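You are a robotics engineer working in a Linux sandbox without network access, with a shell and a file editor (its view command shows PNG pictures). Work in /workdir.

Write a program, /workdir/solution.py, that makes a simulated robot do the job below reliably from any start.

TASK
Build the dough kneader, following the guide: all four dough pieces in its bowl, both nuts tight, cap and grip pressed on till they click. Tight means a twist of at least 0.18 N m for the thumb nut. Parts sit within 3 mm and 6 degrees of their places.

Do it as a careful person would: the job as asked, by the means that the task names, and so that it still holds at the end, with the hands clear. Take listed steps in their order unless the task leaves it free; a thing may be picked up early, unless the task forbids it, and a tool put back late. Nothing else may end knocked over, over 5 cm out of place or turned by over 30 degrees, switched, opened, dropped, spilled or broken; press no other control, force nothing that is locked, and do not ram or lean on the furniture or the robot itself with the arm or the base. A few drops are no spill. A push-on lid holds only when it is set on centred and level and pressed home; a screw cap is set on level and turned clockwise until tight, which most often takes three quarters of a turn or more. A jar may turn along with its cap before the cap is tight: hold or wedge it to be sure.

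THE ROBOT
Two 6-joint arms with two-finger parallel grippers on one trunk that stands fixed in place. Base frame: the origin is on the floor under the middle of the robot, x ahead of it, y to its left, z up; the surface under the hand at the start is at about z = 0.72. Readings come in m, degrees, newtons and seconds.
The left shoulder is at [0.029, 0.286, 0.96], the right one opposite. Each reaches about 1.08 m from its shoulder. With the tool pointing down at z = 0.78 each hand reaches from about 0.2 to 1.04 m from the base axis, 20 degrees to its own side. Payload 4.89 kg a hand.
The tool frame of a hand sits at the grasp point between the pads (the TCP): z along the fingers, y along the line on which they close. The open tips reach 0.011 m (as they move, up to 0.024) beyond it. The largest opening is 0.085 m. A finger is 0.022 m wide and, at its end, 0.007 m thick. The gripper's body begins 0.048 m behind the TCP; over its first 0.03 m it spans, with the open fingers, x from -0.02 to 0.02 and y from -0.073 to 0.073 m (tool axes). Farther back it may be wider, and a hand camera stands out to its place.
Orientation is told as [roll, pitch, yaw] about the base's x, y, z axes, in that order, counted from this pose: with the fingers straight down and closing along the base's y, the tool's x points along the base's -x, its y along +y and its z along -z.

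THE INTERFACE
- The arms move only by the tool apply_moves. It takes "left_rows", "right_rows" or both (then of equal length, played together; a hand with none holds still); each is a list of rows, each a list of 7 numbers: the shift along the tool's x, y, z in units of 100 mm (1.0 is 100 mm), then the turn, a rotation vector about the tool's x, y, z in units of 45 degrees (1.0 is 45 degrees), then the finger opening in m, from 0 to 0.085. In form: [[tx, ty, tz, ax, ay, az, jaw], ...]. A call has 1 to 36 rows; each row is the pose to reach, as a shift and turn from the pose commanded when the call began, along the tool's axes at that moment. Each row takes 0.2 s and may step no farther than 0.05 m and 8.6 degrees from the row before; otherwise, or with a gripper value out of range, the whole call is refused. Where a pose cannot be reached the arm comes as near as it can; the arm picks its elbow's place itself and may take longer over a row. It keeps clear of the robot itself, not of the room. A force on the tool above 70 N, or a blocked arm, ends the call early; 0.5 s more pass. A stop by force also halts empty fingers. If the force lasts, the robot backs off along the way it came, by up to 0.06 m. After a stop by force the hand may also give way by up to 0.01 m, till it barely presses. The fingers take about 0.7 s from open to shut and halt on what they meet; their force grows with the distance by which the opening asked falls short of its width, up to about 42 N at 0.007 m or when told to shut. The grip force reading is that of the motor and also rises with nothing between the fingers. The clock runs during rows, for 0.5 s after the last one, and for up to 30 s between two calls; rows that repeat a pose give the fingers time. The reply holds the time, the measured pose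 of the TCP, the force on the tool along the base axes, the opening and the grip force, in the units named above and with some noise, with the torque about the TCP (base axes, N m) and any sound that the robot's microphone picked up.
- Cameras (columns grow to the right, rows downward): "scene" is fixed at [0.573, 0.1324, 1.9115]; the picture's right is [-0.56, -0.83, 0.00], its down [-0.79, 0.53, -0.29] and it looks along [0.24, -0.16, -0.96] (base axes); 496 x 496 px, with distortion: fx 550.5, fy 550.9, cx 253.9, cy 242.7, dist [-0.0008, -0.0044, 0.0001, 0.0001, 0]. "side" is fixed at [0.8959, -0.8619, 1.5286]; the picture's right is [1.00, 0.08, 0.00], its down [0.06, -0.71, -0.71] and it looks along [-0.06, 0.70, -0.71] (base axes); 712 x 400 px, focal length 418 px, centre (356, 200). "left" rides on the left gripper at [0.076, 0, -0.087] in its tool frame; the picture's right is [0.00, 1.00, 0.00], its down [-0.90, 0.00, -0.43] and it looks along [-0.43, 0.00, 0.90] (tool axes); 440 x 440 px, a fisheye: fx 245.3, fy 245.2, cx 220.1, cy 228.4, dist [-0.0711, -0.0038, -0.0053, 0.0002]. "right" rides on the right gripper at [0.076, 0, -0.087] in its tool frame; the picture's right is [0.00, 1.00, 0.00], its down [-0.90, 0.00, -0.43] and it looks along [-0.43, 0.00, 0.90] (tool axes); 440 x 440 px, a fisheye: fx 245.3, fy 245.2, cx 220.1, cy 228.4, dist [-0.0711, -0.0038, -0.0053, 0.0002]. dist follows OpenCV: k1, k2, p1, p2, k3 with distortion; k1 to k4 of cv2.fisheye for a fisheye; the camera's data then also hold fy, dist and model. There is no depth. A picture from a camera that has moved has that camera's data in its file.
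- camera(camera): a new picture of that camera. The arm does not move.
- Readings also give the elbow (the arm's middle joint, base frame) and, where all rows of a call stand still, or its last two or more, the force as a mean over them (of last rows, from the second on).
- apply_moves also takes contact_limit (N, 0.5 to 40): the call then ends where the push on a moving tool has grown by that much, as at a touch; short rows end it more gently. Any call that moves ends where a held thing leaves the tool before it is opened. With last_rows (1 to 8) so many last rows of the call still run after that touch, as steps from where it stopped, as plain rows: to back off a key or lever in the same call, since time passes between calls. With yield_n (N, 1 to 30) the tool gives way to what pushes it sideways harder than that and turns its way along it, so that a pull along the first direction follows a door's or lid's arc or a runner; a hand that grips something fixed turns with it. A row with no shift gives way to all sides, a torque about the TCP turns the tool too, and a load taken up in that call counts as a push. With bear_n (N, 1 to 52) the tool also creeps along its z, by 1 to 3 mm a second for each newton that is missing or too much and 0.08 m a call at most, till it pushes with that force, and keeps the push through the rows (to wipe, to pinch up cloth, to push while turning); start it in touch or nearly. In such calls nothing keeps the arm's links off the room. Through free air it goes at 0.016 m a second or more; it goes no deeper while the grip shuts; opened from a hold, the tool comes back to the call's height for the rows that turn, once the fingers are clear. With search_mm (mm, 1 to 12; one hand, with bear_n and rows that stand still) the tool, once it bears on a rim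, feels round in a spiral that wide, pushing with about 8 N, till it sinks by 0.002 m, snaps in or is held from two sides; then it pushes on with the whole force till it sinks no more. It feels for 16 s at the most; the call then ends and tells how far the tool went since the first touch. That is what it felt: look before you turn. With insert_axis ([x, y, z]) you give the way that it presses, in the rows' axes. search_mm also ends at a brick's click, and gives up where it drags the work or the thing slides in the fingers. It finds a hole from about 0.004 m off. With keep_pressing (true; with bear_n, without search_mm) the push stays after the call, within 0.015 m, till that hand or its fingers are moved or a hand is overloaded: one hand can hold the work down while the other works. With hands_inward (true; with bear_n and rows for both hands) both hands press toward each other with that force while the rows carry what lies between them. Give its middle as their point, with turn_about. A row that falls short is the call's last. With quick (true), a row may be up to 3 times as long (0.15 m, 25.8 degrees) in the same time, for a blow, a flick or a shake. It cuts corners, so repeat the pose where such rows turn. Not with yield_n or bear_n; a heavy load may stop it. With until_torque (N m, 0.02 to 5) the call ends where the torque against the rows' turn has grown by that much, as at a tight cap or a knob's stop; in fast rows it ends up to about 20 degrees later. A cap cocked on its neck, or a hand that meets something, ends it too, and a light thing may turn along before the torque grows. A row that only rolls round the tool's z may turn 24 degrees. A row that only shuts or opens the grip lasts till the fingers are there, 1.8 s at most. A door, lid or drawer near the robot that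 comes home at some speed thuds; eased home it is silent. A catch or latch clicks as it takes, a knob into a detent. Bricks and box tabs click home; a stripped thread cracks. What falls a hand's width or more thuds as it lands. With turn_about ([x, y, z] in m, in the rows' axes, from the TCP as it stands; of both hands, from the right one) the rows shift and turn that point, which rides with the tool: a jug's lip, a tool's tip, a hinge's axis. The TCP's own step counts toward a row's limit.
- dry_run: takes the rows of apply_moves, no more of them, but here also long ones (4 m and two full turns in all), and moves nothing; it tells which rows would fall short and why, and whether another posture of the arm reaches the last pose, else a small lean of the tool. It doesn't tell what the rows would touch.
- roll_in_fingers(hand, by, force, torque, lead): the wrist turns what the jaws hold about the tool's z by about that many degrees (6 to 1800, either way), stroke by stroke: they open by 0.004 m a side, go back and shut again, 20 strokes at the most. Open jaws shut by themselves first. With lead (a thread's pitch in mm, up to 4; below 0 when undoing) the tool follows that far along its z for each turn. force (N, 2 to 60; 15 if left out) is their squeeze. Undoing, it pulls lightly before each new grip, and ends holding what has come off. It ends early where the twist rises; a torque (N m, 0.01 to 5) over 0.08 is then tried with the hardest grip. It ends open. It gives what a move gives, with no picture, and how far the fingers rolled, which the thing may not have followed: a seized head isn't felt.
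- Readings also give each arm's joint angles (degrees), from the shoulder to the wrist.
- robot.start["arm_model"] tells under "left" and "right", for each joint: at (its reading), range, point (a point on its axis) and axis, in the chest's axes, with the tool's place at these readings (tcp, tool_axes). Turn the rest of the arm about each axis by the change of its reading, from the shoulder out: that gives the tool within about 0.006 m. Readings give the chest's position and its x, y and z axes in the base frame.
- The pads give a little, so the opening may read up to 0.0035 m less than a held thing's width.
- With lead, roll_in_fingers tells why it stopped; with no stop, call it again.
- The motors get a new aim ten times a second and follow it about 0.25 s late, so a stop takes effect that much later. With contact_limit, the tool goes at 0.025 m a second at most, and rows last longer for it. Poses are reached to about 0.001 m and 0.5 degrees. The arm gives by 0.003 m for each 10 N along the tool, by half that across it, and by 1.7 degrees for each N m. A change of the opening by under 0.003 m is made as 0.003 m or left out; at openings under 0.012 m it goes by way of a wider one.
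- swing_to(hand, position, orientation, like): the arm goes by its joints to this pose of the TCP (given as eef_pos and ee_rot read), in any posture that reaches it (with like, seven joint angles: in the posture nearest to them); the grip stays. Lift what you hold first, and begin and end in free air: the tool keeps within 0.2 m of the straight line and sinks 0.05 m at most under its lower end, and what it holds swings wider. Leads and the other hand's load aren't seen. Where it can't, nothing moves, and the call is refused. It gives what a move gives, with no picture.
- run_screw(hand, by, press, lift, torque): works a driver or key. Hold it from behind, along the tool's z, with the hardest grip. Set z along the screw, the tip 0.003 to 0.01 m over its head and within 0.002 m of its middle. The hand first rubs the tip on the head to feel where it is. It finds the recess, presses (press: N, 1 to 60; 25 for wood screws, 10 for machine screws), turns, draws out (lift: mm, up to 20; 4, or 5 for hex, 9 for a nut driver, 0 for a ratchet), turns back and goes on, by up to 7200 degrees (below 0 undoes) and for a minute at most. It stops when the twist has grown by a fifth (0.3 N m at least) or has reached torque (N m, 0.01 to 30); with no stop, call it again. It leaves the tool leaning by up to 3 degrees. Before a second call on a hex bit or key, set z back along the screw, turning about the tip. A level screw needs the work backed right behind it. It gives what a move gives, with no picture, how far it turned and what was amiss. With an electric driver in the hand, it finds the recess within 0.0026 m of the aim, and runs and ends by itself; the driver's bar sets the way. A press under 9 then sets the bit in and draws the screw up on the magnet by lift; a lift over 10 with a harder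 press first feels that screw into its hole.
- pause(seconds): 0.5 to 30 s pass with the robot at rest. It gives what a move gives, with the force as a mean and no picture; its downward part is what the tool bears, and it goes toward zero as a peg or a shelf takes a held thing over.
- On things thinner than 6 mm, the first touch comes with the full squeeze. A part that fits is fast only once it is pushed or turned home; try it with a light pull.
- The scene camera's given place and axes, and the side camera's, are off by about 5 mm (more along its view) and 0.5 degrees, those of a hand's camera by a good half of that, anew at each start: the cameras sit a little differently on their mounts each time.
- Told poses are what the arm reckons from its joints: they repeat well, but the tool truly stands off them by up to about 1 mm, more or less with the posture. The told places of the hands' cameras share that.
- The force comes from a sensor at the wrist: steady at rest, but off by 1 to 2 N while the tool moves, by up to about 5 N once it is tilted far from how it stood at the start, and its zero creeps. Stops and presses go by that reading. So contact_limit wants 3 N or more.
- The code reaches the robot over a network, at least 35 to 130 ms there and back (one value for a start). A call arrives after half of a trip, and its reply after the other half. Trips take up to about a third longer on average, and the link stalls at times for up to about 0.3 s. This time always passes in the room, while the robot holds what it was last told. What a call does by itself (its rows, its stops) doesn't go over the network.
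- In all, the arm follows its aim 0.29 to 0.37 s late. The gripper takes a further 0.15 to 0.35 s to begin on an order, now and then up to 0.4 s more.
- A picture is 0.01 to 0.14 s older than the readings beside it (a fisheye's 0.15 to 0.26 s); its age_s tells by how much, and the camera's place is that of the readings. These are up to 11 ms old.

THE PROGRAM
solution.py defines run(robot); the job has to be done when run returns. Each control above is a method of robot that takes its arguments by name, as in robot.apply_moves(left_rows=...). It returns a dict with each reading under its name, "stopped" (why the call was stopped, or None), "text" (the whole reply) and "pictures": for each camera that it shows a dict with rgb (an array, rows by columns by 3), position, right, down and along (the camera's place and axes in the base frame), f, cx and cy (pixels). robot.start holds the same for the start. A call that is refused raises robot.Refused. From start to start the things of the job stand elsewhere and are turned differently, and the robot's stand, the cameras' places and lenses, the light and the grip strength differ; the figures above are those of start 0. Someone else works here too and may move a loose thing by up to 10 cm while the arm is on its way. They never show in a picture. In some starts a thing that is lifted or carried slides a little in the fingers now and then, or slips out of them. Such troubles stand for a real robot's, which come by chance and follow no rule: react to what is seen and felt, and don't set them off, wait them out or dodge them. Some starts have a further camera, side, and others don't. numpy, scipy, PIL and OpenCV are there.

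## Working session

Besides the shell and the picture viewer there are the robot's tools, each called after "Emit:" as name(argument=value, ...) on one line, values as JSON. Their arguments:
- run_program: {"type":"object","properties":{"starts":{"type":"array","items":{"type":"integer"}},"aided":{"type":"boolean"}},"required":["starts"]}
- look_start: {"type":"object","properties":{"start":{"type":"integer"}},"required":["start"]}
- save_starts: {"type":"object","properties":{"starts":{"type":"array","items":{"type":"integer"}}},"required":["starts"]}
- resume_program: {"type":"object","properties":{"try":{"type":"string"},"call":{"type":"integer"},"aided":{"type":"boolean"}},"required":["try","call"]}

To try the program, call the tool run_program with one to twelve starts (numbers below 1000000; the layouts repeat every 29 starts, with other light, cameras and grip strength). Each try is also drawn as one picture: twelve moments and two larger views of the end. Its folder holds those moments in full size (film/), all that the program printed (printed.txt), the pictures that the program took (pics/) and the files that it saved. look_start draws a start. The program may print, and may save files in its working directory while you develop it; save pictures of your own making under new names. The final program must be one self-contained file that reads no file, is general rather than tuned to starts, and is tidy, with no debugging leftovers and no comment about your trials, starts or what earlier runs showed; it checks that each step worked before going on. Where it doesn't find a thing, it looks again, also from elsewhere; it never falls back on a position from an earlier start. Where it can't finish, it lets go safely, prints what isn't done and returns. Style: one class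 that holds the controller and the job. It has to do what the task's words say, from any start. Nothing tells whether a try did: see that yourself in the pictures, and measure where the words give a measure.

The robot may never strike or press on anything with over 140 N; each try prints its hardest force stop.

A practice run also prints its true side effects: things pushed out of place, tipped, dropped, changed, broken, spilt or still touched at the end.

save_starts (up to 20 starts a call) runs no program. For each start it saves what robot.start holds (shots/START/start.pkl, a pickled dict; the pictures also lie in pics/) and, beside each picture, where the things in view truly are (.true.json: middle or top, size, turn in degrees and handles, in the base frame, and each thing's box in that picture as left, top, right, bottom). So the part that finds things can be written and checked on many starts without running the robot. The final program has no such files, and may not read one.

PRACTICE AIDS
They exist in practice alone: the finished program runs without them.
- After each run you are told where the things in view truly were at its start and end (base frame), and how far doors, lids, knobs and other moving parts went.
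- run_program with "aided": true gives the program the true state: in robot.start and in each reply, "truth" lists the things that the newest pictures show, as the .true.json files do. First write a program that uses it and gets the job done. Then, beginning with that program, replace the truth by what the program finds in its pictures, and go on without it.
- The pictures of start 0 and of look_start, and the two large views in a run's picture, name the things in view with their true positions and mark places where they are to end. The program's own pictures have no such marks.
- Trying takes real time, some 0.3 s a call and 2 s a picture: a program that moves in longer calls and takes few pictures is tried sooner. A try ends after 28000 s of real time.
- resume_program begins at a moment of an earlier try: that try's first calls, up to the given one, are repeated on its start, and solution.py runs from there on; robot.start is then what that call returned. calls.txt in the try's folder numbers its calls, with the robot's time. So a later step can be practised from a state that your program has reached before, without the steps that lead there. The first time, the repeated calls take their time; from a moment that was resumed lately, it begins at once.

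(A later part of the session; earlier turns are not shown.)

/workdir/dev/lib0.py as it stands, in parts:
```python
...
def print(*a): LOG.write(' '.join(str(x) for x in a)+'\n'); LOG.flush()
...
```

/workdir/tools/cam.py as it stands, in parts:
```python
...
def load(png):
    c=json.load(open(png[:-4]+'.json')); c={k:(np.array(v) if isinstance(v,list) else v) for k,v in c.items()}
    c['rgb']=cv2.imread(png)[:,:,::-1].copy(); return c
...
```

```bash
cd /workdir; ls; ls runs dev tools; cat runs/007_start3/log.txt | cut -c1-600
```

```text
dev
pics
runs
shots
solution.py
start0
tools
v
dev:
dims.py
dimv.py
e1.py
e2.py
e3.py
e4.py
lib0.py
vis0.py

runs:
003_start1
004_start3
005_start24
005_start5
006_start3
007_start3

tools:
cam.py
mont.py
tab.py
goj right [ 0.777 -0.1    0.879] err [-0.4  0.6 -0.3] [ 0.  -0.1  0.2] [ 0.1 -0.1  0.3  0.3  0.  -0.1]
mv right 5.0 [0.7824, -0.1007, 0.7792] [-0.1, 0.0, 90.1] F [0.3, 0.1, -0.1] T [-0.01, 0.05, 0.01] w 0.02 0.0 None | 
mv right 6.8 [0.7819, -0.1008, 0.7732] [-0.1, 0.0, 90.1] F [0.2, -0.2, 0.9] T [0.03, 0.0, 0.01] w 0.02 0.1 stopped in row 6 (right hand): the force on the tool changed by as much as was asked; the commanded pose now lies on the row's line, as far along as the tool got | 
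mv right 7.9 [0.782, -0.101, 0.7745] [-0.1, 0.0, 90.1] F [0.2, 0.2, 0.0] T [-0.03, 0.03, 0.0] w 0.02 0.2 None | 
mv right 9.8 [0.7707, -0.1007, 0.775] [-0.3, -0.1, 90.2] F [3.1, 0.0, 0.6] T [0.01, 0.0, 0.03] w 0.0208 0.1 None | 
TRUTH [('kneader base', [0.822, -0.1, 0.798], -90.0, 0)]
mv right 11.8 [0.7594, -0.1004, 0.7747] [-0.3, -0.1, 90.2] F [4.4, 0.3, -0.5] T [0.02, 0.0, 0.04] w 0.0213 0.1 None | 
TRUTH [('kneader base', [0.822, -0.1, 0.798], -90.0, 0)]
mv right 13.8 [0.7478, -0.1003, 0.7753] [-0.5, -0.1, 90.1] F [5.7, -0.2, 1.1] T [0.06, -0.08, 0.0] w 0.0208 2.8 None | 
TRUTH [('kneader base', [0.822, -0.1, 0.798], -90.0, 0)]
mv right 15.8 [0.7404, -0.1006, 0.7784] [-1.5, -0.2, 90.1] F [18.7, 1.4, 3.3] T [0.05, -0.4, 0.05] w 0.0224 9.0 None | 
TRUTH [('kneader base', [0.818, -0.1, 0.798], -90.0, 0)]
mv right 17.0 [0.7454, -0.1006, 0.7745] [-0.1, -0.1, 90.1] F [0.0, -0.1, 0.1] T [0.0, 0.0, 0.0] w 0.02 0.0 None | 
mv right 18.7 [0.7462, -0.1005, 0.9245] [-0.1, 0.0, 90.1] F [0.2, 0.0, -0.9] T [-0.01, 0.04, -0.01] w 0.02 0.1 None | 
goj right [ 0.55 -0.45  1.  ] err [-0.5  0.4  0.2] [ 0.1 -0.1 -0.2] [-0.1 -0.1  0.1  0.  -0.1  0.1]
TRUTH [('kneader base', [0.818, -0.1, 0.798], -90.0, 0)]
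goj left [0.8   0.155 0.924] err [-0.1  0.4  0.2] [ 0.2 -0.1 -0.1] [ 0.  -0.1  0.1  0.2  0.1 -0.1]
mv left 27.1 [0.7873, 0.1542, 0.852] [-15.7, -0.2, 89.9] F [0.6, 0.3, 0.0] T [-0.01, 0.13, -0.01] w 0.04 0.0 None | 
mv left 28.6 [0.7999, 0.1551, 0.8043] [-15.6, -0.2, 89.9] F [0.3, 0.0, 0.1] T [0.01, 0.07, 0.02] w 0.04 0.1 None | 
fine left 30.0 [0.8007, 0.155, 0.8034] [-15.6, -0.2, 89.9] F [0.1, 0.3, 0.3] T [-0.04, 0.07, -0.01] w 0.04 0.1 None | 
grip 0 left 32.5 [0.8008, 0.155, 0.8035] [-15.7, -0.2, 89.9] F [0.4, 0.2, 0.5] T [-0.02, 0.01, 0.0] w 0.0049 40.4 None | 
mv left 34.6 [0.8013, 0.1555, 0.944] [-15.3, -0.2, 89.9] F [0.4, 0.1, -3.3] T [0.0, 0.27, -0.01] w 0.0049 39.8 None | 
mv left 37.3 [0.7366, -0.0999, 0.9493] [-15.5, 0.2, 90.0] F [0.4, 0.6, -2.9] T [-0.05, 0.29, -0.02] w 0.0049 39.1 None | 
mv left 39.6 [0.7376, -0.0999, 0.8437] [-15.5, 0.2, 90.0] F [0.1, -0.1, -2.3] T [0.03, 0.25, 0.03] w 0.0049 39.9 None | 
fine left 40.9 [0.7376, -0.0999, 0.8438] [-15.5, 0.2, 90.0] F [0.1, -0.1, -2.3] T [0.03, 0.25, 0.02] w 0.0049 39.3 None | 
mv left 44.1 [0.7375, -0.0995, 0.8238] [-16.0, 0.0, 90.0] F [0.4, 0.0, -1.3] T [0.0, 0.11, 0.0] w 0.0049 39.9 stopped in row 13 (left hand): the force on the tool changed by as much as was asked; the commanded pose now lies on the row's line, as far along as the tool got | 
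TRUTH [('kneader bowl', [0.818, -0.1, 0.789], -90.0, 0)]
side left 46.1 [0.7371, -0.0975, 0.8245] [-15.9, 0.2, 89.7] F [0.3, -2.4, -1.4] T [-0.02, 0.15, -0.18] w 0.0049 39.6 stopped in row 7 (left hand): the force on the tool changed by as much as was asked; the commanded pose now lies on the row's line, as far along as the tool got | 
side left 48.6 [0.7375, -0.103, 0.8245] [-15.8, -0.1, 90.4] F [0.6, 2.2, -1.0] T [0.1, 0.15, 0.19] w 0.0049 39.2 stopped in row 9 (left hand): the force on the tool changed by as much as was asked; the commanded pose now lies on the row's line, as far along as the tool got | 
mv left 49.7 [0.7374, -0.1, 0.8243] [-15.9, 0.1, 89.9] F [0.6, -0.8, -1.3] T [0.05, 0.09, -0.05] w 0.0049 39.8 None | 
grip 0.03 left 52.0 [0.7375, -0.0999, 0.8233] [-15.4, 0.1, 89.9] F [0.4, -0.4, -0.2] T [0.06, 0.1, 0.03] w 0.03 0.0 None | 
mv left 53.5 [0.716, -0.1001, 0.9009] [-15.4, 0.1, 90.0] F [0.8, -0.3, -1.0] T [0.06, 0.11, 0.0] w 0.03 0.0 None | 
TRUTH [('kneader bowl', [0.818, -0.1, 0.789], -90.0, 0)]
goj left [ 0.738 -0.1    0.865] err [ 0.3 -0.1  0.1] [-0.2  0.1 -0.2] [-0.1  0.  -0.  -0.  -0.3 -0.1]
goj left [0.55 0.3  1.  ] err [-2.2 -1.1  0.9] [ 0.2 -0.2  0.2] [ 0.2 -0.4  0.2  0.2  0.2  0.4]
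goj right [ 0.917 -0.325  0.904] err [-0.1 -0.3 -0.3] [ 0.1 -0.  -0.2] [-0.1 -0.1  0.1  0.  -0.1  0.1]
mv right 65.3 [0.917, -0.3249, 0.8445] [0.1, 0.0, -0.2] F [0.2, -0.3, 0.1] T [0.03, 0.03, 0.01] w 0.0505 0.1 None | 
fine right 66.7 [0.9171, -0.3246, 0.8437] [0.1, 0.0, -0.2] F [0.2, -0.1, 0.5] T [0.02, 0.03, 0.02] w 0.0505 0.2 None | 
grip 0 right 69.0 [0.9171, -0.3247, 0.8437] [0.1, 0.0, -0.2] F [-0.1, -0.2, 0.3] T [0.02, -0.01, 0.03] w 0.014 41.9 None | 
mv right 70.3 [0.887, -0.3257, 0.8941] [0.1, 0.0, -0.2] F [0.3, 0.1, -0.8] T [0.0, 0.05, 0.0] w 0.014 41.6 None | 
mv right 72.0 [0.8369, -0.3248, 1.0042] [0.1, 0.0, -0.2] F [0.3, 0.2, -1.2] T [-0.02, 0.04, 0.0] w 0.014 41.9 None | 
mv right 74.3 [0.6489, -0.1498, 1.0992] [0.1, 0.0, -0.2] F [0.6, -0.2, -0.8] T [0.04, 0.08, 0.0] w 0.014 41.2 None | 
goj left [ 0.65  -0.037  0.991] err [-0.2  0.2  0.2] [-0.1 -0.1  0.1] [-0.   0.1  0.1  1.   0.   0.7]
goj left [0.55 0.3  1.  ] err [ 1.2 -0.2  1.1] [ 0.   0.2 -0.2] [ 0.   0.2 -0.5 -0.5  0.1 -0.2]
mv right 85.3 [0.8175, -0.0999, 1.0038] [0.1, 0.0, -0.1] F [0.1, -0.4, -0.7] T [0.06, 0.04, 0.0] w 0.014 41.6 None | 
mv right 87.0 [0.8183, -0.0955, 0.8946] [0.1, -0.1, -0.2] F [0.2, -0.1, -0.4] T [0.01, 0.03, 0.02] w 0.014 41.9 None | 
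fine right 88.3 [0.8184, -0.0945, 0.894] [0.1, 0.0, -0.2] F [0.1, -0.4, -0.2] T [0.07, 0.01, 0.0] w 0.014 41.7 None | 
5mm off right 91.7 [0.8185, -0.0943, 0.8835] [0.1, -0.1, -0.2] F [0.1, 0.1, 0.6] T [0.0, 0.0, 0.01] w 0.014 41.8 stopped in row 14 (right hand): the force on the tool changed by as much as was asked; the commanded pose now lies on the row's line, as far along as the tool got | 
TRUTH [('dough paddle', [0.818, -0.094, 0.837], -90.0, 0)]
mv right 93.1 [0.8175, -0.1008, 0.8888] [0.1, 0.0, -0.2] F [0.0, 0.3, -1.0] T [-0.03, 0.01, -0.02] w 0.014 41.6 None | 
fine right 94.4 [0.8185, -0.0994, 0.8889] [0.1, 0.0, -0.2] F [0.3, 0.0, -0.6] T [-0.01, 0.04, -0.01] w 0.014 41.6 None | 
centre right 100.1 [0.8182, -0.1004, 0.8675] [0.1, -0.1, -0.2] F [0.2, -0.1, -0.1] T [0.02, 0.03, 0.01] w 0.014 41.9 stopped in row 26 (right hand): the force on the tool changed by as much as was asked; the commanded pose now lies on the row's line, as far along as the tool got | 
grip 0.04 right 102.2 [0.8182, -0.1004, 0.8675] [0.1, -0.1, -0.2] F [0.2, 0.0, 0.0] T [0.0, 0.03, 0.01] w 0.0405 0.1 None | 
mv right 103.5 [0.8178, -0.1001, 0.9478] [0.1, -0.1, -0.2] F [0.1, -0.2, -0.4] T [0.03, 0.02, -0.01] w 0.0405 0.0 None | 
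TRUTH [('kneader base', [0.818, -0.1, 0.798], -90.0, 0), ('kneader bowl', [0.818, -0.1, 0.789], -90.0, 0), ('dough paddle', [0.818, -0.1, 0.821], -90.0, 0), ('dough piece', [0.728, 0.242, 0.745], 50.0, 0), ('dough piece', [0.659, 0.319, 0.745], -37.0, 0), ('dough piece', [0.699, 0.142, 0.745], 27.0, 0), ('dough piece', [0.61, -0.044, 0.736], 161.0, 0), ('cross bar', [0.79, -0.457, 0.735], 102.0, 0), ('brass bush', [0.686, -0.515, 0.739], -157.0, 0), ('crank arm', [0.687, -0.227, 0.747], 125.0, 0), ('thumb nut', [0.984, -0.401, 0.738], -169.0, 0), ('thumb nut', [0.962, -0.536, 0.738], 15.0, 0),
TRUTH [('cross bar', [0.79, -0.457, 0.735], 102.0, 0)]
goj right [ 0.76  -0.457  0.884] err [1.4 0.  0.9] [-0.   0.1  0.1] [ 0.   0.1 -0.5 -0.3  0.1 -0.1]
mv right 108.3 [0.7903, -0.4573, 0.7931] [-0.1, 0.0, -77.9] F [-0.2, 0.2, 0.1] T [-0.02, -0.02, 0.0] w 0.0656 0.1 None | 
mv right 109.6 [0.7903, -0.4574, 0.7545] [-0.1, 0.0, -77.9] F [0.2, 0.0, -0.1] T [0.0, 0.03, 0.01] w 0.0656 0.1 None | 
fine right 110.9 [0.7893, -0.4564, 0.7543] [-0.1, 0.0, -77.9] F [0.4, 0.2, 0.0] T [-0.02, 0.06, -0.01] w 0.0656 0.1 None | 
grip 0 right 113.3 [0.7894, -0.4565, 0.7544] [0.0, 0.0, -78.0] F [0.4, -0.3, 2.3] T [-0.09, 0.13, -0.03] w 0.04 41.1 None | 
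mv right 114.5 [0.7801, -0.4564, 0.7836] [-0.1, 0.0, -77.9] F [0.5, -0.1, -3.1] T [0.01, 0.08, -0.01] w 0.04 40.8 None | 
mv right 116.4 [0.7293, -0.4571, 0.9492] [-0.1, 0.0, -77.9] F [0.3, -0.1, -3.4] T [0.01, 0.03, -0.02] w 0.04 40.7 None | 
goj right [ 0.818 -0.1    0.954] err [ 0.6 -0.4  0.7] [-0.2 -0.2  0.2] [-0.  -0.1  0.1  0.2  0.2 -0.1]
mv right 121.6 [0.8182, -0.0993, 0.8987] [0.1, 0.3, -90.3] F [0.3, -0.3, -2.4] T [0.05, 0.04, 0.02] w 0.04 41.2 None | 
fine right 122.9 [0.8182, -0.1003, 0.8988] [0.1, -0.2, -89.8] F [0.4, 0.0, -2.4] T [0.01, 0.06, 0.0] w 0.04 41.1 None | 
TRUTH [('cross bar', [0.818, -0.101, 0.874], 90.0, 0)]
bar down right 126.9 [0.8176, -0.1003, 0.8736] [0.1, -0.2, -89.8] F [0.6, -0.2, -2.0] T [0.05, 0.06, 0.0] w 0.04 41.0 stopped in row 16 (right hand): the force on the tool changed by as much as was asked; the commanded pose now lies on the row's line, as far along as the tool got | 
TRUTH [('cross bar', [0.817, -0.101, 0.849], 90.0, 0)]
grip 0.06 right 129.1 [0.8176, -0.1003, 0.8736] [0.1, -0.2, -89.8] F [0.2, 0.1, 0.0] T [-0.02, 0.03, 0.01] w 0.0605 0.1 None | 
mv right 130.4 [0.8174, -0.1005, 0.9437] [0.1, -0.2, -89.8] F [0.1, 0.1, -0.2] T [0.0, 0.03, -0.02] w 0.0605 0.1 None | 
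TRUTH [('kneader base', [0.818, -0.1, 0.798], -90.0, 0), ('kneader bowl', [0.818, -0.1, 0.789], -90.0, 0), ('dough paddle', [0.818, -0.1, 0.821], -90.0, 0), ('dough piece', [0.728, 0.242, 0.745], 50.0, 0), ('dough piece', [0.659, 0.319, 0.745], -37.0, 0), ('dough piece', [0.699, 0.142, 0.745], 27.0, 0), ('dough piece', [0.61, -0.044, 0.736], 161.0, 0), ('cross bar', [0.817, -0.101, 0.849], 90.0, 0), ('brass bush', [0.686, -0.515, 0.739], -157.0, 0), ('crank arm', [0.687, -0.227, 0.747], 125.0, 0), ('thumb nut', [0.984, -0.401, 0.738], -169.0, 0), ('thumb nut', [0.962, -0.536, 0.738], 15.0, 0),
goj right [ 0.85 -0.4   0.9 ] err [-0.9  0.3 -0.5] [ 0.1  0.2 -0. ] [ 0.   0.  -0.1 -0.4 -0.1  0. ]
mv right 136.4 [0.9829, -0.4015, 0.7938] [0.1, 0.0, -0.1] F [-0.1, -0.2, 0.1] T [0.02, -0.01, 0.01] w 0.0505 0.0 None | 
mv right 137.7 [0.985, -0.4016, 0.7571] [0.1, 0.1, -0.1] F [-0.2, 0.0, 0.0] T [0.01, -0.02, 0.01] w 0.0505 0.1 None | 
fine right 139.0 [0.9843, -0.4003, 0.7571] [0.1, 0.2, -0.1] F [0.0, -0.2, 0.1] T [0.03, 0.0, 0.01] w 0.0505 0.1 None | 
grip 0 right 141.3 [0.9843, -0.4003, 0.7571] [0.1, 0.2, -0.1] F [0.1, -0.3, -0.2] T [0.04, 0.01, 0.01] w 0.0284 41.3 None | 
mv right 142.5 [0.9837, -0.401, 0.7768] [0.1, 0.1, -0.1] F [0.2, 0.2, -0.6] T [-0.02, 0.04, -0.02] w 0.0284 41.5 None | 
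mv right 144.7 [0.8503, -0.3999, 0.9505] [0.1, 0.2, -0.1] F [0.5, 0.1, -0.4] T [0.01, 0.08, 0.0] w 0.0275 42.1 None | 
mv right 146.8 [0.8184, -0.2054, 0.949] [0.1, 0.2, -0.1] F [0.3, -0.7, -0.2] T [0.12, 0.02, -0.01] w 0.0275 42.4 None | 
mv right 148.3 [0.8178, -0.2067, 0.902] [0.1, 0.2, -0.1] F [0.5, -0.2, 0.2] T [0.03, 0.08, 0.02] w 0.0275 41.6 None | 
fine right 149.6 [0.8188, -0.2057, 0.9016] [0.1, 0.2, -0.1] F [-0.2, 0.0, -0.1] T [0.0, -0.03, 0.0] w 0.0275 41.5 None | 
nut down right 152.3 [0.818, -0.206, 0.894] [0.1, 0.2, -0.1] F [0.9, -0.7, -0.4] T [0.0, 0.06, -0.01] w 0.0275 41.9 stopped in row 10 (right hand): the force on the tool changed by as much as was asked; the commanded pose now lies on the row's line, as far along as the tool got | 
TRUTH [('thumb nut', [0.817, -0.206, 0.875], -162.0, 0), ('thumb nut', [0.962, -0.536, 0.738], 15.0, 0)]
still{'bear_n': 8, 'search_mm': 3} right 169.9 [0.8174, -0.2068, 0.8903] [0.3, 0.3, -2.0] F [2.4, -1.0, 3.3] T [0.02, 0.02, -0.03] w 0.0267 42.3 None | the right tool went since the first touch: [-0.0007, -0.0003, -0.0002]
TRUTH [('thumb nut', [0.817, -0.206, 0.871], -160.0, 0), ('thumb nut', [0.962, -0.536, 0.738], 15.0, 0)]
roll right 225.7 [0.8175, -0.2067, 0.8892] [0.6, 0.1, -1.5] F [0.1, -0.2, 0.0] T [0.04, 0.02, 0.0] w 0.0408 0.0 None | fingers rolled: 720.0 | strokes: 6
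TRUTH [('thumb nut', [0.817, -0.206, 0.869], -159.0, 0), ('thumb nut', [0.962, -0.536, 0.738], 15.0, 0)]
roll right 281.9 [0.8173, -0.2067, 0.887] [0.3, 0.1, -1.2] F [0.3, -0.2, 0.1] T [0.05, 0.04, -0.01] w 0.0408 0.1 None | fingers rolled: 720.0 | strokes: 6
TRUTH [('thumb nut', [0.817, -0.206, 0.866], -159.0, 0), ('thumb nut', [0.962, -0.536, 0.738], 15.0, 0)]
roll right 337.4 [0.8176, -0.2067, 0.8853] [0.3, 0.2, -1.6] F [0.3, 0.1, -0.1] T [-0.01, 0.05, 0.01] w 0.0408 0.0 None | fingers rolled: 720.0 | strokes: 6
TRUTH [('thumb nut', [0.817, -0.206, 0.864], -160.0, 0), ('thumb nut', [0.962, -0.536, 0.738], 15.0, 0)]
roll right 351.0 [0.8176, -0.2066, 0.8852] [0.2, 0.2, -18.1] F [0.3, 0.1, -0.4] T [0.0, 0.05, 0.0] w 0.0408 0.1 the twist at the wrist rose to the torque asked for | fingers rolled: 13.0 | strokes: 2
TRUTH [('thumb nut', [0.817, -0.206, 0.864], -176.0, 0), ('thumb nut', [0.962, -0.536, 0.738], 15.0, 0)]
roll right 363.8 [0.8177, -0.2066, 0.8853] [0.1, 0.2, -18.7] F [0.2, 0.0, -0.4] T [0.0, 0.04, -0.01] w 0.0408 0.0 the twist at the wrist rose to the torque asked for | fingers rolled: 0.0 | strokes: 2
TRUTH [('thumb nut', [0.817, -0.206, 0.864], -177.0, 0), ('thumb nut', [0.962, -0.536, 0.738], 15.0, 0)]
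```

```bash
cd /workdir; cat dev/lib0.py; cat dev/e4.py
```

```text
import numpy as np, cv2, json, time, pickle
from scipy.spatial.transform import Rotation as Rot
R0=np.diag([-1.,1,-1])
def rpy(r,p,y): return Rot.from_euler('xyz',[r,p,y],degrees=True).as_matrix()@R0
class B:
    def __init__(s,robot):
        s.r=robot; s.last=dict(robot.start); s.jaw={'left':0.085,'right':0.085}
    def pose(s,h):
        return np.array(s.last[h+'_eef_pos']), rpy(*s.last[h+'_ee_rot'])
    def call(s,name,**k):
        t=time.time()
        r=getattr(s.r,name)(**k)
        for a,b in r.items(): s.last[a]=b
        return r
    def rows(s,h,p,R=None,jaw=None,step=0.045,ang=8,hold=0):
        p0,R_0=s.pose(h)
        if R is None: R=R_0
        if jaw is None: jaw=s.jaw[h]
        d=R_0.T@(np.array(p)-p0); rv=Rot.from_matrix(R_0.T@R).as_rotvec(degrees=True)
        n=max(1,int(np.ceil(max(np.linalg.norm(d)/step,np.linalg.norm(rv)/ang))))
        return [list(d*k/n*10)+list(rv*k/n/45)+[jaw] for k in list(range(1,n+1))+[n]*hold]
    def go(s,h,p,R=None,jaw=None,step=0.045,hold=0,**k):
        while True:
            rows=s.rows(h,p,R,jaw,step,hold=hold)
            if jaw is not None: s.jaw[h]=jaw
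            r=s.call('apply_moves',**{h+'_rows':rows[:36]},**k)
            if len(rows)<=36 or r['stopped']: break
        q,Rq=s.pose(h)
        print('go',h,np.round(p,4),'err',np.round((q-p)*1000,1),r['stopped'],s.last[h+'_ft_force'],s.last[h+'_gripper_width'],s.last[h+'_joint angles'],list(r.get('pictures',{})))
        return r
    def look(s,h,target,dist,yaw=0,pitch=0):
        R=rpy(0,pitch,yaw)
        cam=np.array(target)-R@np.array([-0.43,0,0.9])*dist
        s.go(h,cam-R@np.array([0.076,0,-0.087]),R)
        return s.call('camera',camera=h)
L1,L2,D4,D5,D6=0.425,0.392,0.134,0.1,0.242
Z=np.array([0,0,1.])
def fk(h,q):
    s=1 if h=='right' else -1; q=np.radians(q); f=s*q[0]
    u=np.array([np.cos(f),np.sin(f),0]); n=np.array([-u[1],u[0],0])
    S=np.array([0.06,-s*0.42,0.96]); E=S+L1*(np.sin(q[1])*u+np.cos(q[1])*Z); P=E+L2*(np.sin(q[1]+q[2])*u+np.cos(q[1]+q[2])*Z)
    b=q[1]+q[2]-q[3]; e=np.cos(b)*u-np.sin(b)*Z; d0=-np.cos(b)*Z-np.sin(b)*u; W=P+s*D4*n+D5*e
    d=q[4]-np.pi/2; z=np.cos(d)*d0-s*np.sin(d)*n; x=Rot.from_rotvec(s*z*q[5]).apply(-e)
    return W+D6*z,np.stack([x,np.cross(z,x),z],1)
def ik(h,p,R):
    s=1 if h=='right' else -1; z=R[:,2]; rel=p-D6*z-np.array([0.06,-s*0.42,0.96])
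    f=np.arctan2(rel[1],rel[0])-s*np.arcsin(D4/np.hypot(*rel[:2]))
    u=np.array([np.cos(f),np.sin(f),0]); n=np.array([-u[1],u[0],0])
    d=np.arcsin(-s*z@n); b=np.arctan2(-z@u,-z[2]); e=np.cos(b)*u-np.sin(b)*Z; P=rel-D5*e
    r,hh=P@u,P[2]; c=(r*r+hh*hh-L1*L1-L2*L2)/(2*L1*L2)
    if abs(c)>1: return None
    q4=np.arccos(c); q2=np.arctan2(r,hh)-np.arctan2(L2*np.sin(q4),L1+L2*c)
    return np.degrees([s*f,q2,q4,q2+q4-b,d+np.pi/2,s*np.arctan2(np.cross(-e,R[:,0])@z,-e@R[:,0])])
def joints(b,h): return np.array(b.last[h+'_joint angles'])[[0,1,3,4,5,6]]
def goj(b,h,p,R,jaw=None,hold=2):
    p=np.array(p,float)
    q1=ik(h,p,R)
    if q1 is None or abs(q1[5])>173: print('unreachable',p,q1); return False
    q0=ik(h,*b.pose(h)); 
    if jaw is not None: b.jaw[h]=jaw
    n=1
    while True:
        P=[fk(h,q0+(q1-q0)*k/n) for k in range(n+1)]
        if all(np.linalg.norm(a[0]-c[0])<0.046 and Rot.from_matrix(a[1].T@c[1]).magnitude()<np.radians(8) for a,c in zip(P,P[1:])): break
        n+=1
    P=P[1:]+[P[-1]]*hold
    while P:
        p0,R_0=b.pose(h)
        rows=[list(R_0.T@(a-p0)*10)+list(Rot.from_matrix(R_0.T@c).as_rotvec(degrees=True)/45)+[b.jaw[h]] for a,c in P[:20]]; P=P[20:]
        r=b.call('apply_moves',**{h+'_rows':rows})
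        if r['stopped']: print('STOP',r['stopped']); break
    q,Rq=b.pose(h)
    print('goj',h,np.round(p,3),'err',np.round((q-p)*1000,1),np.round(Rot.from_matrix(Rq@R.T).as_rotvec(degrees=True),1),np.round(joints(b,h)-q1,1))
    return True
def tilt(yaw,t): return Rot.from_euler('z',yaw,degrees=True).as_matrix()@rpy(0,t,0)
def view(b,h,target,dist,yaw,t,off=0):
    R=tilt(yaw,t); a=np.radians(25.5-off)
    cam=np.array(target)-R@np.array([-np.sin(a),0,np.cos(a)])*dist
    if goj(b,h,cam-R@np.array([0.076,0,-0.087]),R): return b.call('camera',camera=h)
LOG=open('log.txt','w')
def print(*a): LOG.write(' '.join(str(x) for x in a)+'\n'); LOG.flush()
def st(b,h,tag='',r=None):
    L=b.last; extra=''
    if r is not None: extra=str(r['stopped'])+' | '+' | '.join(l for l in r['text'].split('\n') if not l.startswith(('left_','right_','chest','time_s','left joints','right joints','stopped')))
    print(tag,h,L['time_s'],L[h+'_eef_pos'],L[h+'_ee_rot'],'F',L[h+'_ft_force'],'T',L[h+'_torque'],'w',L[h+'_gripper_width'],L[h+'_finger_force'],extra)
def mv(b,h,p,R=None,jaw=None,step=0.04,hold=1,tag='mv',**k):
    rows=b.rows(h,p,R,jaw,step,hold=hold)
    if jaw is not None: b.jaw[h]=jaw
    r=b.call('apply_moves',**{h+'_rows':rows},**k); st(b,h,tag,r); return r
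def to(b,h,p,R,jaw=None):
    goj(b,h,p,R,jaw)
def grip(b,h,w,n=5):
    b.jaw[h]=w; r=b.call('apply_moves',**{h+'_rows':[[0]*6+[w]]*n}); st(b,h,f'grip {w}',r); return r
def still(b,h,n=5,tag='still',**k):
    r=b.call('apply_moves',**{h+'_rows':[[0]*6+[b.jaw[h]]]*n},**k); st(b,h,tag+str(k),r); return r
def truth(b,name=None,show=True):
    r=b.call('camera',camera='scene'); T=[t for t in r['truth'] if name is None or t['name']==name]
    if show: print('TRUTH',[(t['name'],t['centre'],t.get('yaw'),t.get('tilt')) for t in T])
    return T
def rel(b,h,d,**k): return mv(b,h,b.pose(h)[0]+np.array(d),**k)
def to2(b,h,p,R=None,**k):
    mv(b,h,p,R,hold=2,**k); mv(b,h,p,R,hold=2,tag='fine')
def cen(b,name,z=None):
    t=truth(b,name)[0]; c=np.array(t['centre']); 
    if z is not None: c[2]=z
    return c,t['yaw']
def pick(b,h,c,yaw,w,t=0):
    R=tilt(yaw,t); to(b,h,c+[-0.03,0,0.13],R,jaw=w); mv(b,h,c-R[:,2]*0.04); to2(b,h,c,R); grip(b,h,0); b.call('camera',camera=h); mv(b,h,c+[-0.01,0,0.03]); mv(b,h,[c[0]-0.06,c[1],0.95])
def run(robot):
    b=B(robot); A=np.array
    h='right'
    c=A([0.822,-0.1,0.729])
    to(b,h,c+[-0.045,0,0.15],tilt(90,0),jaw=0.02); mv(b,h,c+[-0.040,0,0.05]); mv(b,h,c+[-0.040,0,0.03],step=0.002,contact_limit=3,hold=0); rel(b,h,[0,0,0.001])
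    for k in range(4): rel(b,h,[-0.012,0,0],step=0.003); truth(b,'kneader base')
    rel(b,h,[0.012,0,0.0]); rel(b,h,[0,0,0.15]); to(b,h,[0.55,-0.45,1.0],tilt(0,0),jaw=0.085)
    bc,byaw=cen(b,'kneader base',0.729)
    h='left'; w=A([0.882,0.155,0.729]); R=tilt(90,0)
    lean=Rot.from_euler('y',15.5,degrees=True).as_matrix(); R=lean.T@R
    off=A([-0.0815,0,0.075])
    to(b,h,w+off+[0,0,0.12],R,jaw=0.04); mv(b,h,w+off-R[:,2]*0.05); to2(b,h,w+off); grip(b,h,0)
    rel(b,h,[0,0,0.14],hold=3)
    mv(b,h,bc+off+[0,0,0.145],step=0.03); to2(b,h,bc+off+[0.001,0,0.04],step=0.02)
    mv(b,h,bc+off+[0.001,0,0.01],step=0.002,contact_limit=4,hold=0); truth(b,'kneader bowl')
    for d in ([0,1,0],[0,-1,0]):
        mv(b,h,b.pose(h)[0]+A(d)*0.012,step=0.001,contact_limit=5,hold=0,tag='side')
    mv(b,h,[*(bc+off+[0.001,0,0])[:2],b.pose(h)[0][2]])
    grip(b,h,0.03); mv(b,h,b.pose(h)[0]-R[:,2]*0.08); truth(b,'kneader bowl')
    view(b,h,bc+[0,0,0.03],0.24,0,-25)
    to(b,h,[0.55,0.3,1.0],tilt(0,0),jaw=0.085)
    h='right'; p=A([0.917,-0.325,0.729]); R=tilt(0,0); off=A([0,0,0.115])
    to(b,h,p+off+[0,0,0.06],R,jaw=0.05); to2(b,h,p+off); grip(b,h,0)
    mv(b,h,p+off+[-0.03,0,0.05]);mv(b,h,p+off+[-0.08,0,0.16])
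    mv(b,h,[0.65,-0.15,1.1]); view(b,'left',[0.65,-0.15,0.99],0.22,-90,-80); to(b,'left',[0.55,0.3,1.0],tilt(0,0))
    mv(b,h,bc+off+[0,0,0.16]); to2(b,h,bc+off+[0.0,0.005,0.05])
    mv(b,h,bc+off+[0.0,0.005,0.015],step=0.001,contact_limit=3,hold=0,tag='5mm off'); truth(b,'dough paddle')
    to2(b,h,bc+off+[0.0,0.0,0.045]); mv(b,h,bc+off+[0.0,0.0,0.015],step=0.001,contact_limit=3,hold=0,tag='centre')
    grip(b,h,0.04); rel(b,h,[0,0,0.08]); truth(b)
    # bar
    c,yaw=cen(b,'cross bar',0.729); off=A([0,0,0.025])
    pick(b,h,c+off,yaw-180,0.065); R=tilt(byaw,0); to(b,h,bc+off+[0,0,0.2],R); to2(b,h,bc+off+[0,0,0.145],R,step=0.01); b.call('camera',camera=h); truth(b,'cross bar')
    mv(b,h,bc+off+[0,0,0.11],step=0.002,contact_limit=4,hold=0,tag='bar down'); truth(b,'cross bar')
    if b.pose(h)[0][2]>0.729+0.025+0.12: still(b,h,10,bear_n=8,search_mm=3)
    grip(b,h,0.06); rel(b,h,[0,0,0.07]); b.call('camera',camera=h); truth(b)
    u=A([np.cos(np.radians(byaw)),np.sin(np.radians(byaw)),0])
    for c,s in ((A([0.984,-0.401,0.729]),1),):
        off=A([0,0,0.028])
        to(b,h,[0.85,-0.4,0.9],tilt(0,0),jaw=0.05); mv(b,h,c+[0,0,0.065]); to2(b,h,c+off); grip(b,h,0); b.call('camera',camera=h); mv(b,h,c+off+[0,0,0.02]); mv(b,h,[0.85,-0.4,0.95])
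        t=bc+s*0.106*u
        mv(b,h,t+[0,0,0.22]); to2(b,h,t+off+[0,0,0.145]); b.call('camera',camera=h)
        mv(b,h,t+off+[0,0,0.12],step=0.001,contact_limit=3,hold=0,tag='nut down'); truth(b,'thumb nut')
        still(b,h,10,bear_n=8,search_mm=3); truth(b,'thumb nut')
        for k in range(5):
            r=b.call('roll_in_fingers',hand=h,by=720,lead=1.25,torque=0.25); st(b,h,'roll',r); truth(b,'thumb nut')
```

```bash
cd /workdir; tail -3 runs/007_start3/calls.txt | cut -c1-200; ls runs/007_start3 runs/007_start3/pics | head -80; cat tools/tab.py; python3 - <<'E'
import json
T=json.load(open('shots/3/pics/000_scene.true.json'))
for t in (T if isinstance(T,list) else T['things']): print(t)
E
```

```text
101 351.0 s camera
102 363.8 s roll_in_fingers
103 363.9 s camera
runs/007_start3:
calls.txt
film
film.png
log.txt
pics
printed.txt
solution.py

runs/007_start3/pics:
000_left.json
000_left.png
000_right.json
000_right.png
000_scene.json
000_scene.png
000_side.json
000_side.png
007_scene.json
007_scene.png
009_scene.json
009_scene.png
011_scene.json
011_scene.png
013_scene.json
013_scene.png
018_scene.json
018_scene.png
032_scene.json
032_scene.png
039_scene.json
039_scene.png
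041_left.json
041_left.png
055_left.json
055_left.png
063_scene.json
063_scene.png
070_scene.json
070_scene.png
071_scene.json
071_scene.png
078_right.json
078_right.png
086_right.json
086_right.png
087_scene.json
087_scene.png
089_scene.json
089_scene.png
092_right.json
092_right.png
093_scene.json
093_scene.png
100_right.json
100_right.png
107_right.json
107_right.png
109_scene.json
109_scene.png
112_scene.json
112_scene.png
115_scene.json
115_scene.png
118_scene.json
118_scene.png
121_scene.json
121_scene.png
123_scene.json
123_scene.png
125_scene.json
125_scene.png
import json,glob,collections,pickle
T=collections.defaultdict(list)
for s in range(29):
    seen=[]
    for c in ['scene','side','left','right']:
        try: j=json.load(open(f'shots/{s}/pics/000_{c}.true.json'))
        except: continue
        for t in j['things']:
            k=(t['name'],tuple(t['centre']))
            if k in seen: continue
            seen.append(k); T[t['name']].append((s,t))
for n,l in T.items():
    print(n,len(l),l[0][1]['size'])
    if n=='dough piece': 
        import numpy as np
        a=np.array([t['centre']+[t['tilt']] for s,t in l]); print(a.min(0),a.max(0)); continue
    for s,t in l: print('  ',s,t['centre'],t['yaw'],t['tilt'],t['foot_top_z'], {k:v for k,v in t.items() if k not in('name','centre','size','yaw','tilt','foot_top_z','box')} or '', t['size'] if t['size']!=l[0][1]['size'] else '')
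{'name': 'kneader base', 'centre': [0.822, -0.1, 0.798], 'size': [0.25, 0.16, 0.138], 'yaw': -90.0, 'tilt': 0, 'foot_top_z': [0.729, 0.867], 'box': [192, 152, 295, 217]}
{'name': 'kneader bowl', 'centre': [0.882, 0.155, 0.769], 'size': [0.168, 0.168, 0.08], 'yaw': -90.0, 'tilt': 0, 'foot_top_z': [0.729, 0.809], 'box': [100, 116, 172, 186]}
{'name': 'dough paddle', 'centre': [0.917, -0.325, 0.797], 'size': [0.12, 0.032, 0.136], 'yaw': -90.0, 'tilt': 0, 'foot_top_z': [0.729, 0.865], 'box': [312, 129, 361, 156]}
{'name': 'dough piece', 'centre': [0.728, 0.242, 0.745], 'size': [0.04, 0.04, 0.032], 'yaw': 50.0, 'tilt': 0, 'foot_top_z': [0.729, 0.761], 'box': [95, 212, 112, 229]}
{'name': 'dough piece', 'centre': [0.659, 0.319, 0.745], 'size': [0.04, 0.04, 0.032], 'yaw': -37.0, 'tilt': 0, 'foot_top_z': [0.729, 0.761], 'box': [61, 239, 79, 257]}
{'name': 'dough piece', 'centre': [0.699, 0.142, 0.745], 'size': [0.04, 0.04, 0.032], 'yaw': 27.0, 'tilt': 0, 'foot_top_z': [0.729, 0.761], 'box': [136, 225, 153, 241]}
{'name': 'dough piece', 'centre': [0.61, -0.044, 0.736], 'size': [0.04, 0.04, 0.032], 'yaw': 161.0, 'tilt': 0, 'foot_top_z': [0.72, 0.752], 'box': [212, 262, 228, 279]}
{'name': 'cross bar', 'centre': [0.79, -0.457, 0.735], 'size': [0.244, 0.04, 0.012], 'yaw': 102.0, 'tilt': 0, 'foot_top_z': [0.729, 0.741], 'box': [338, 182, 439, 216]}
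{'name': 'brass bush', 'centre': [0.686, -0.515, 0.739], 'size': [0.034, 0.032, 0.021], 'yaw': -157.0, 'tilt': 0, 'foot_top_z': [0.729, 0.75], 'box': [407, 233, 423, 248]}
{'name': 'crank arm', 'centre': [0.687, -0.227, 0.747], 'size': [0.089, 0.026, 0.036], 'yaw': 125.0, 'tilt': 0, 'foot_top_z': [0.729, 0.765], 'box': [278, 225, 314, 254]}
{'name': 'thumb nut', 'centre': [0.984, -0.401, 0.738], 'size': [0.029, 0.029, 0.018], 'yaw': -169.0, 'tilt': 0, 'foot_top_z': [0.729, 0.747], 'box': [358, 117, 370, 129]}
{'name': 'thumb nut', 'centre': [0.962, -0.536, 0.738], 'size': [0.029, 0.029, 0.018], 'yaw': 15.0, 'tilt': 0, 'foot_top_z': [0.729, 0.747], 'box': [412, 125, 424, 138]}
{'name': 'red cap', 'centre': [0.604, -0.583, 0.727], 'size': [0.022, 0.022, 0.015], 'yaw': -98.0, 'tilt': 0, 'foot_top_z': [0.72, 0.735], 'box': [436, 271, 447, 280]}
{'name': 'wooden grip', 'centre': [0.806, 0.305, 0.741], 'size': [0.027, 0.027, 0.043], 'yaw': 91.0, 'tilt': 86, 'foot_top_z': [0.727, 0.756], 'box': [69, 184, 90, 194]}
{'name': 'orange t-shirt', 'centre': [0.843, -0.696, 0.752], 'corners': [[0.89, -0.813, 0.728], [0.942, -0.74, 0.722], [0.772, -0.596, 0.724], [0.742, -0.645, 0.724]], 'top_z': 0.831, 'own_corners': [[0.764, -0.7, 0.721], [0.836, -0.692, 0.721], [0.892, -0.794, 0.721], [0.788, -0.619, 0.721]], 'lies_open': 0.21, 'neck': [0.927, -0.718, 0.725], 'box': [443, 140, 510, 220]}
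```

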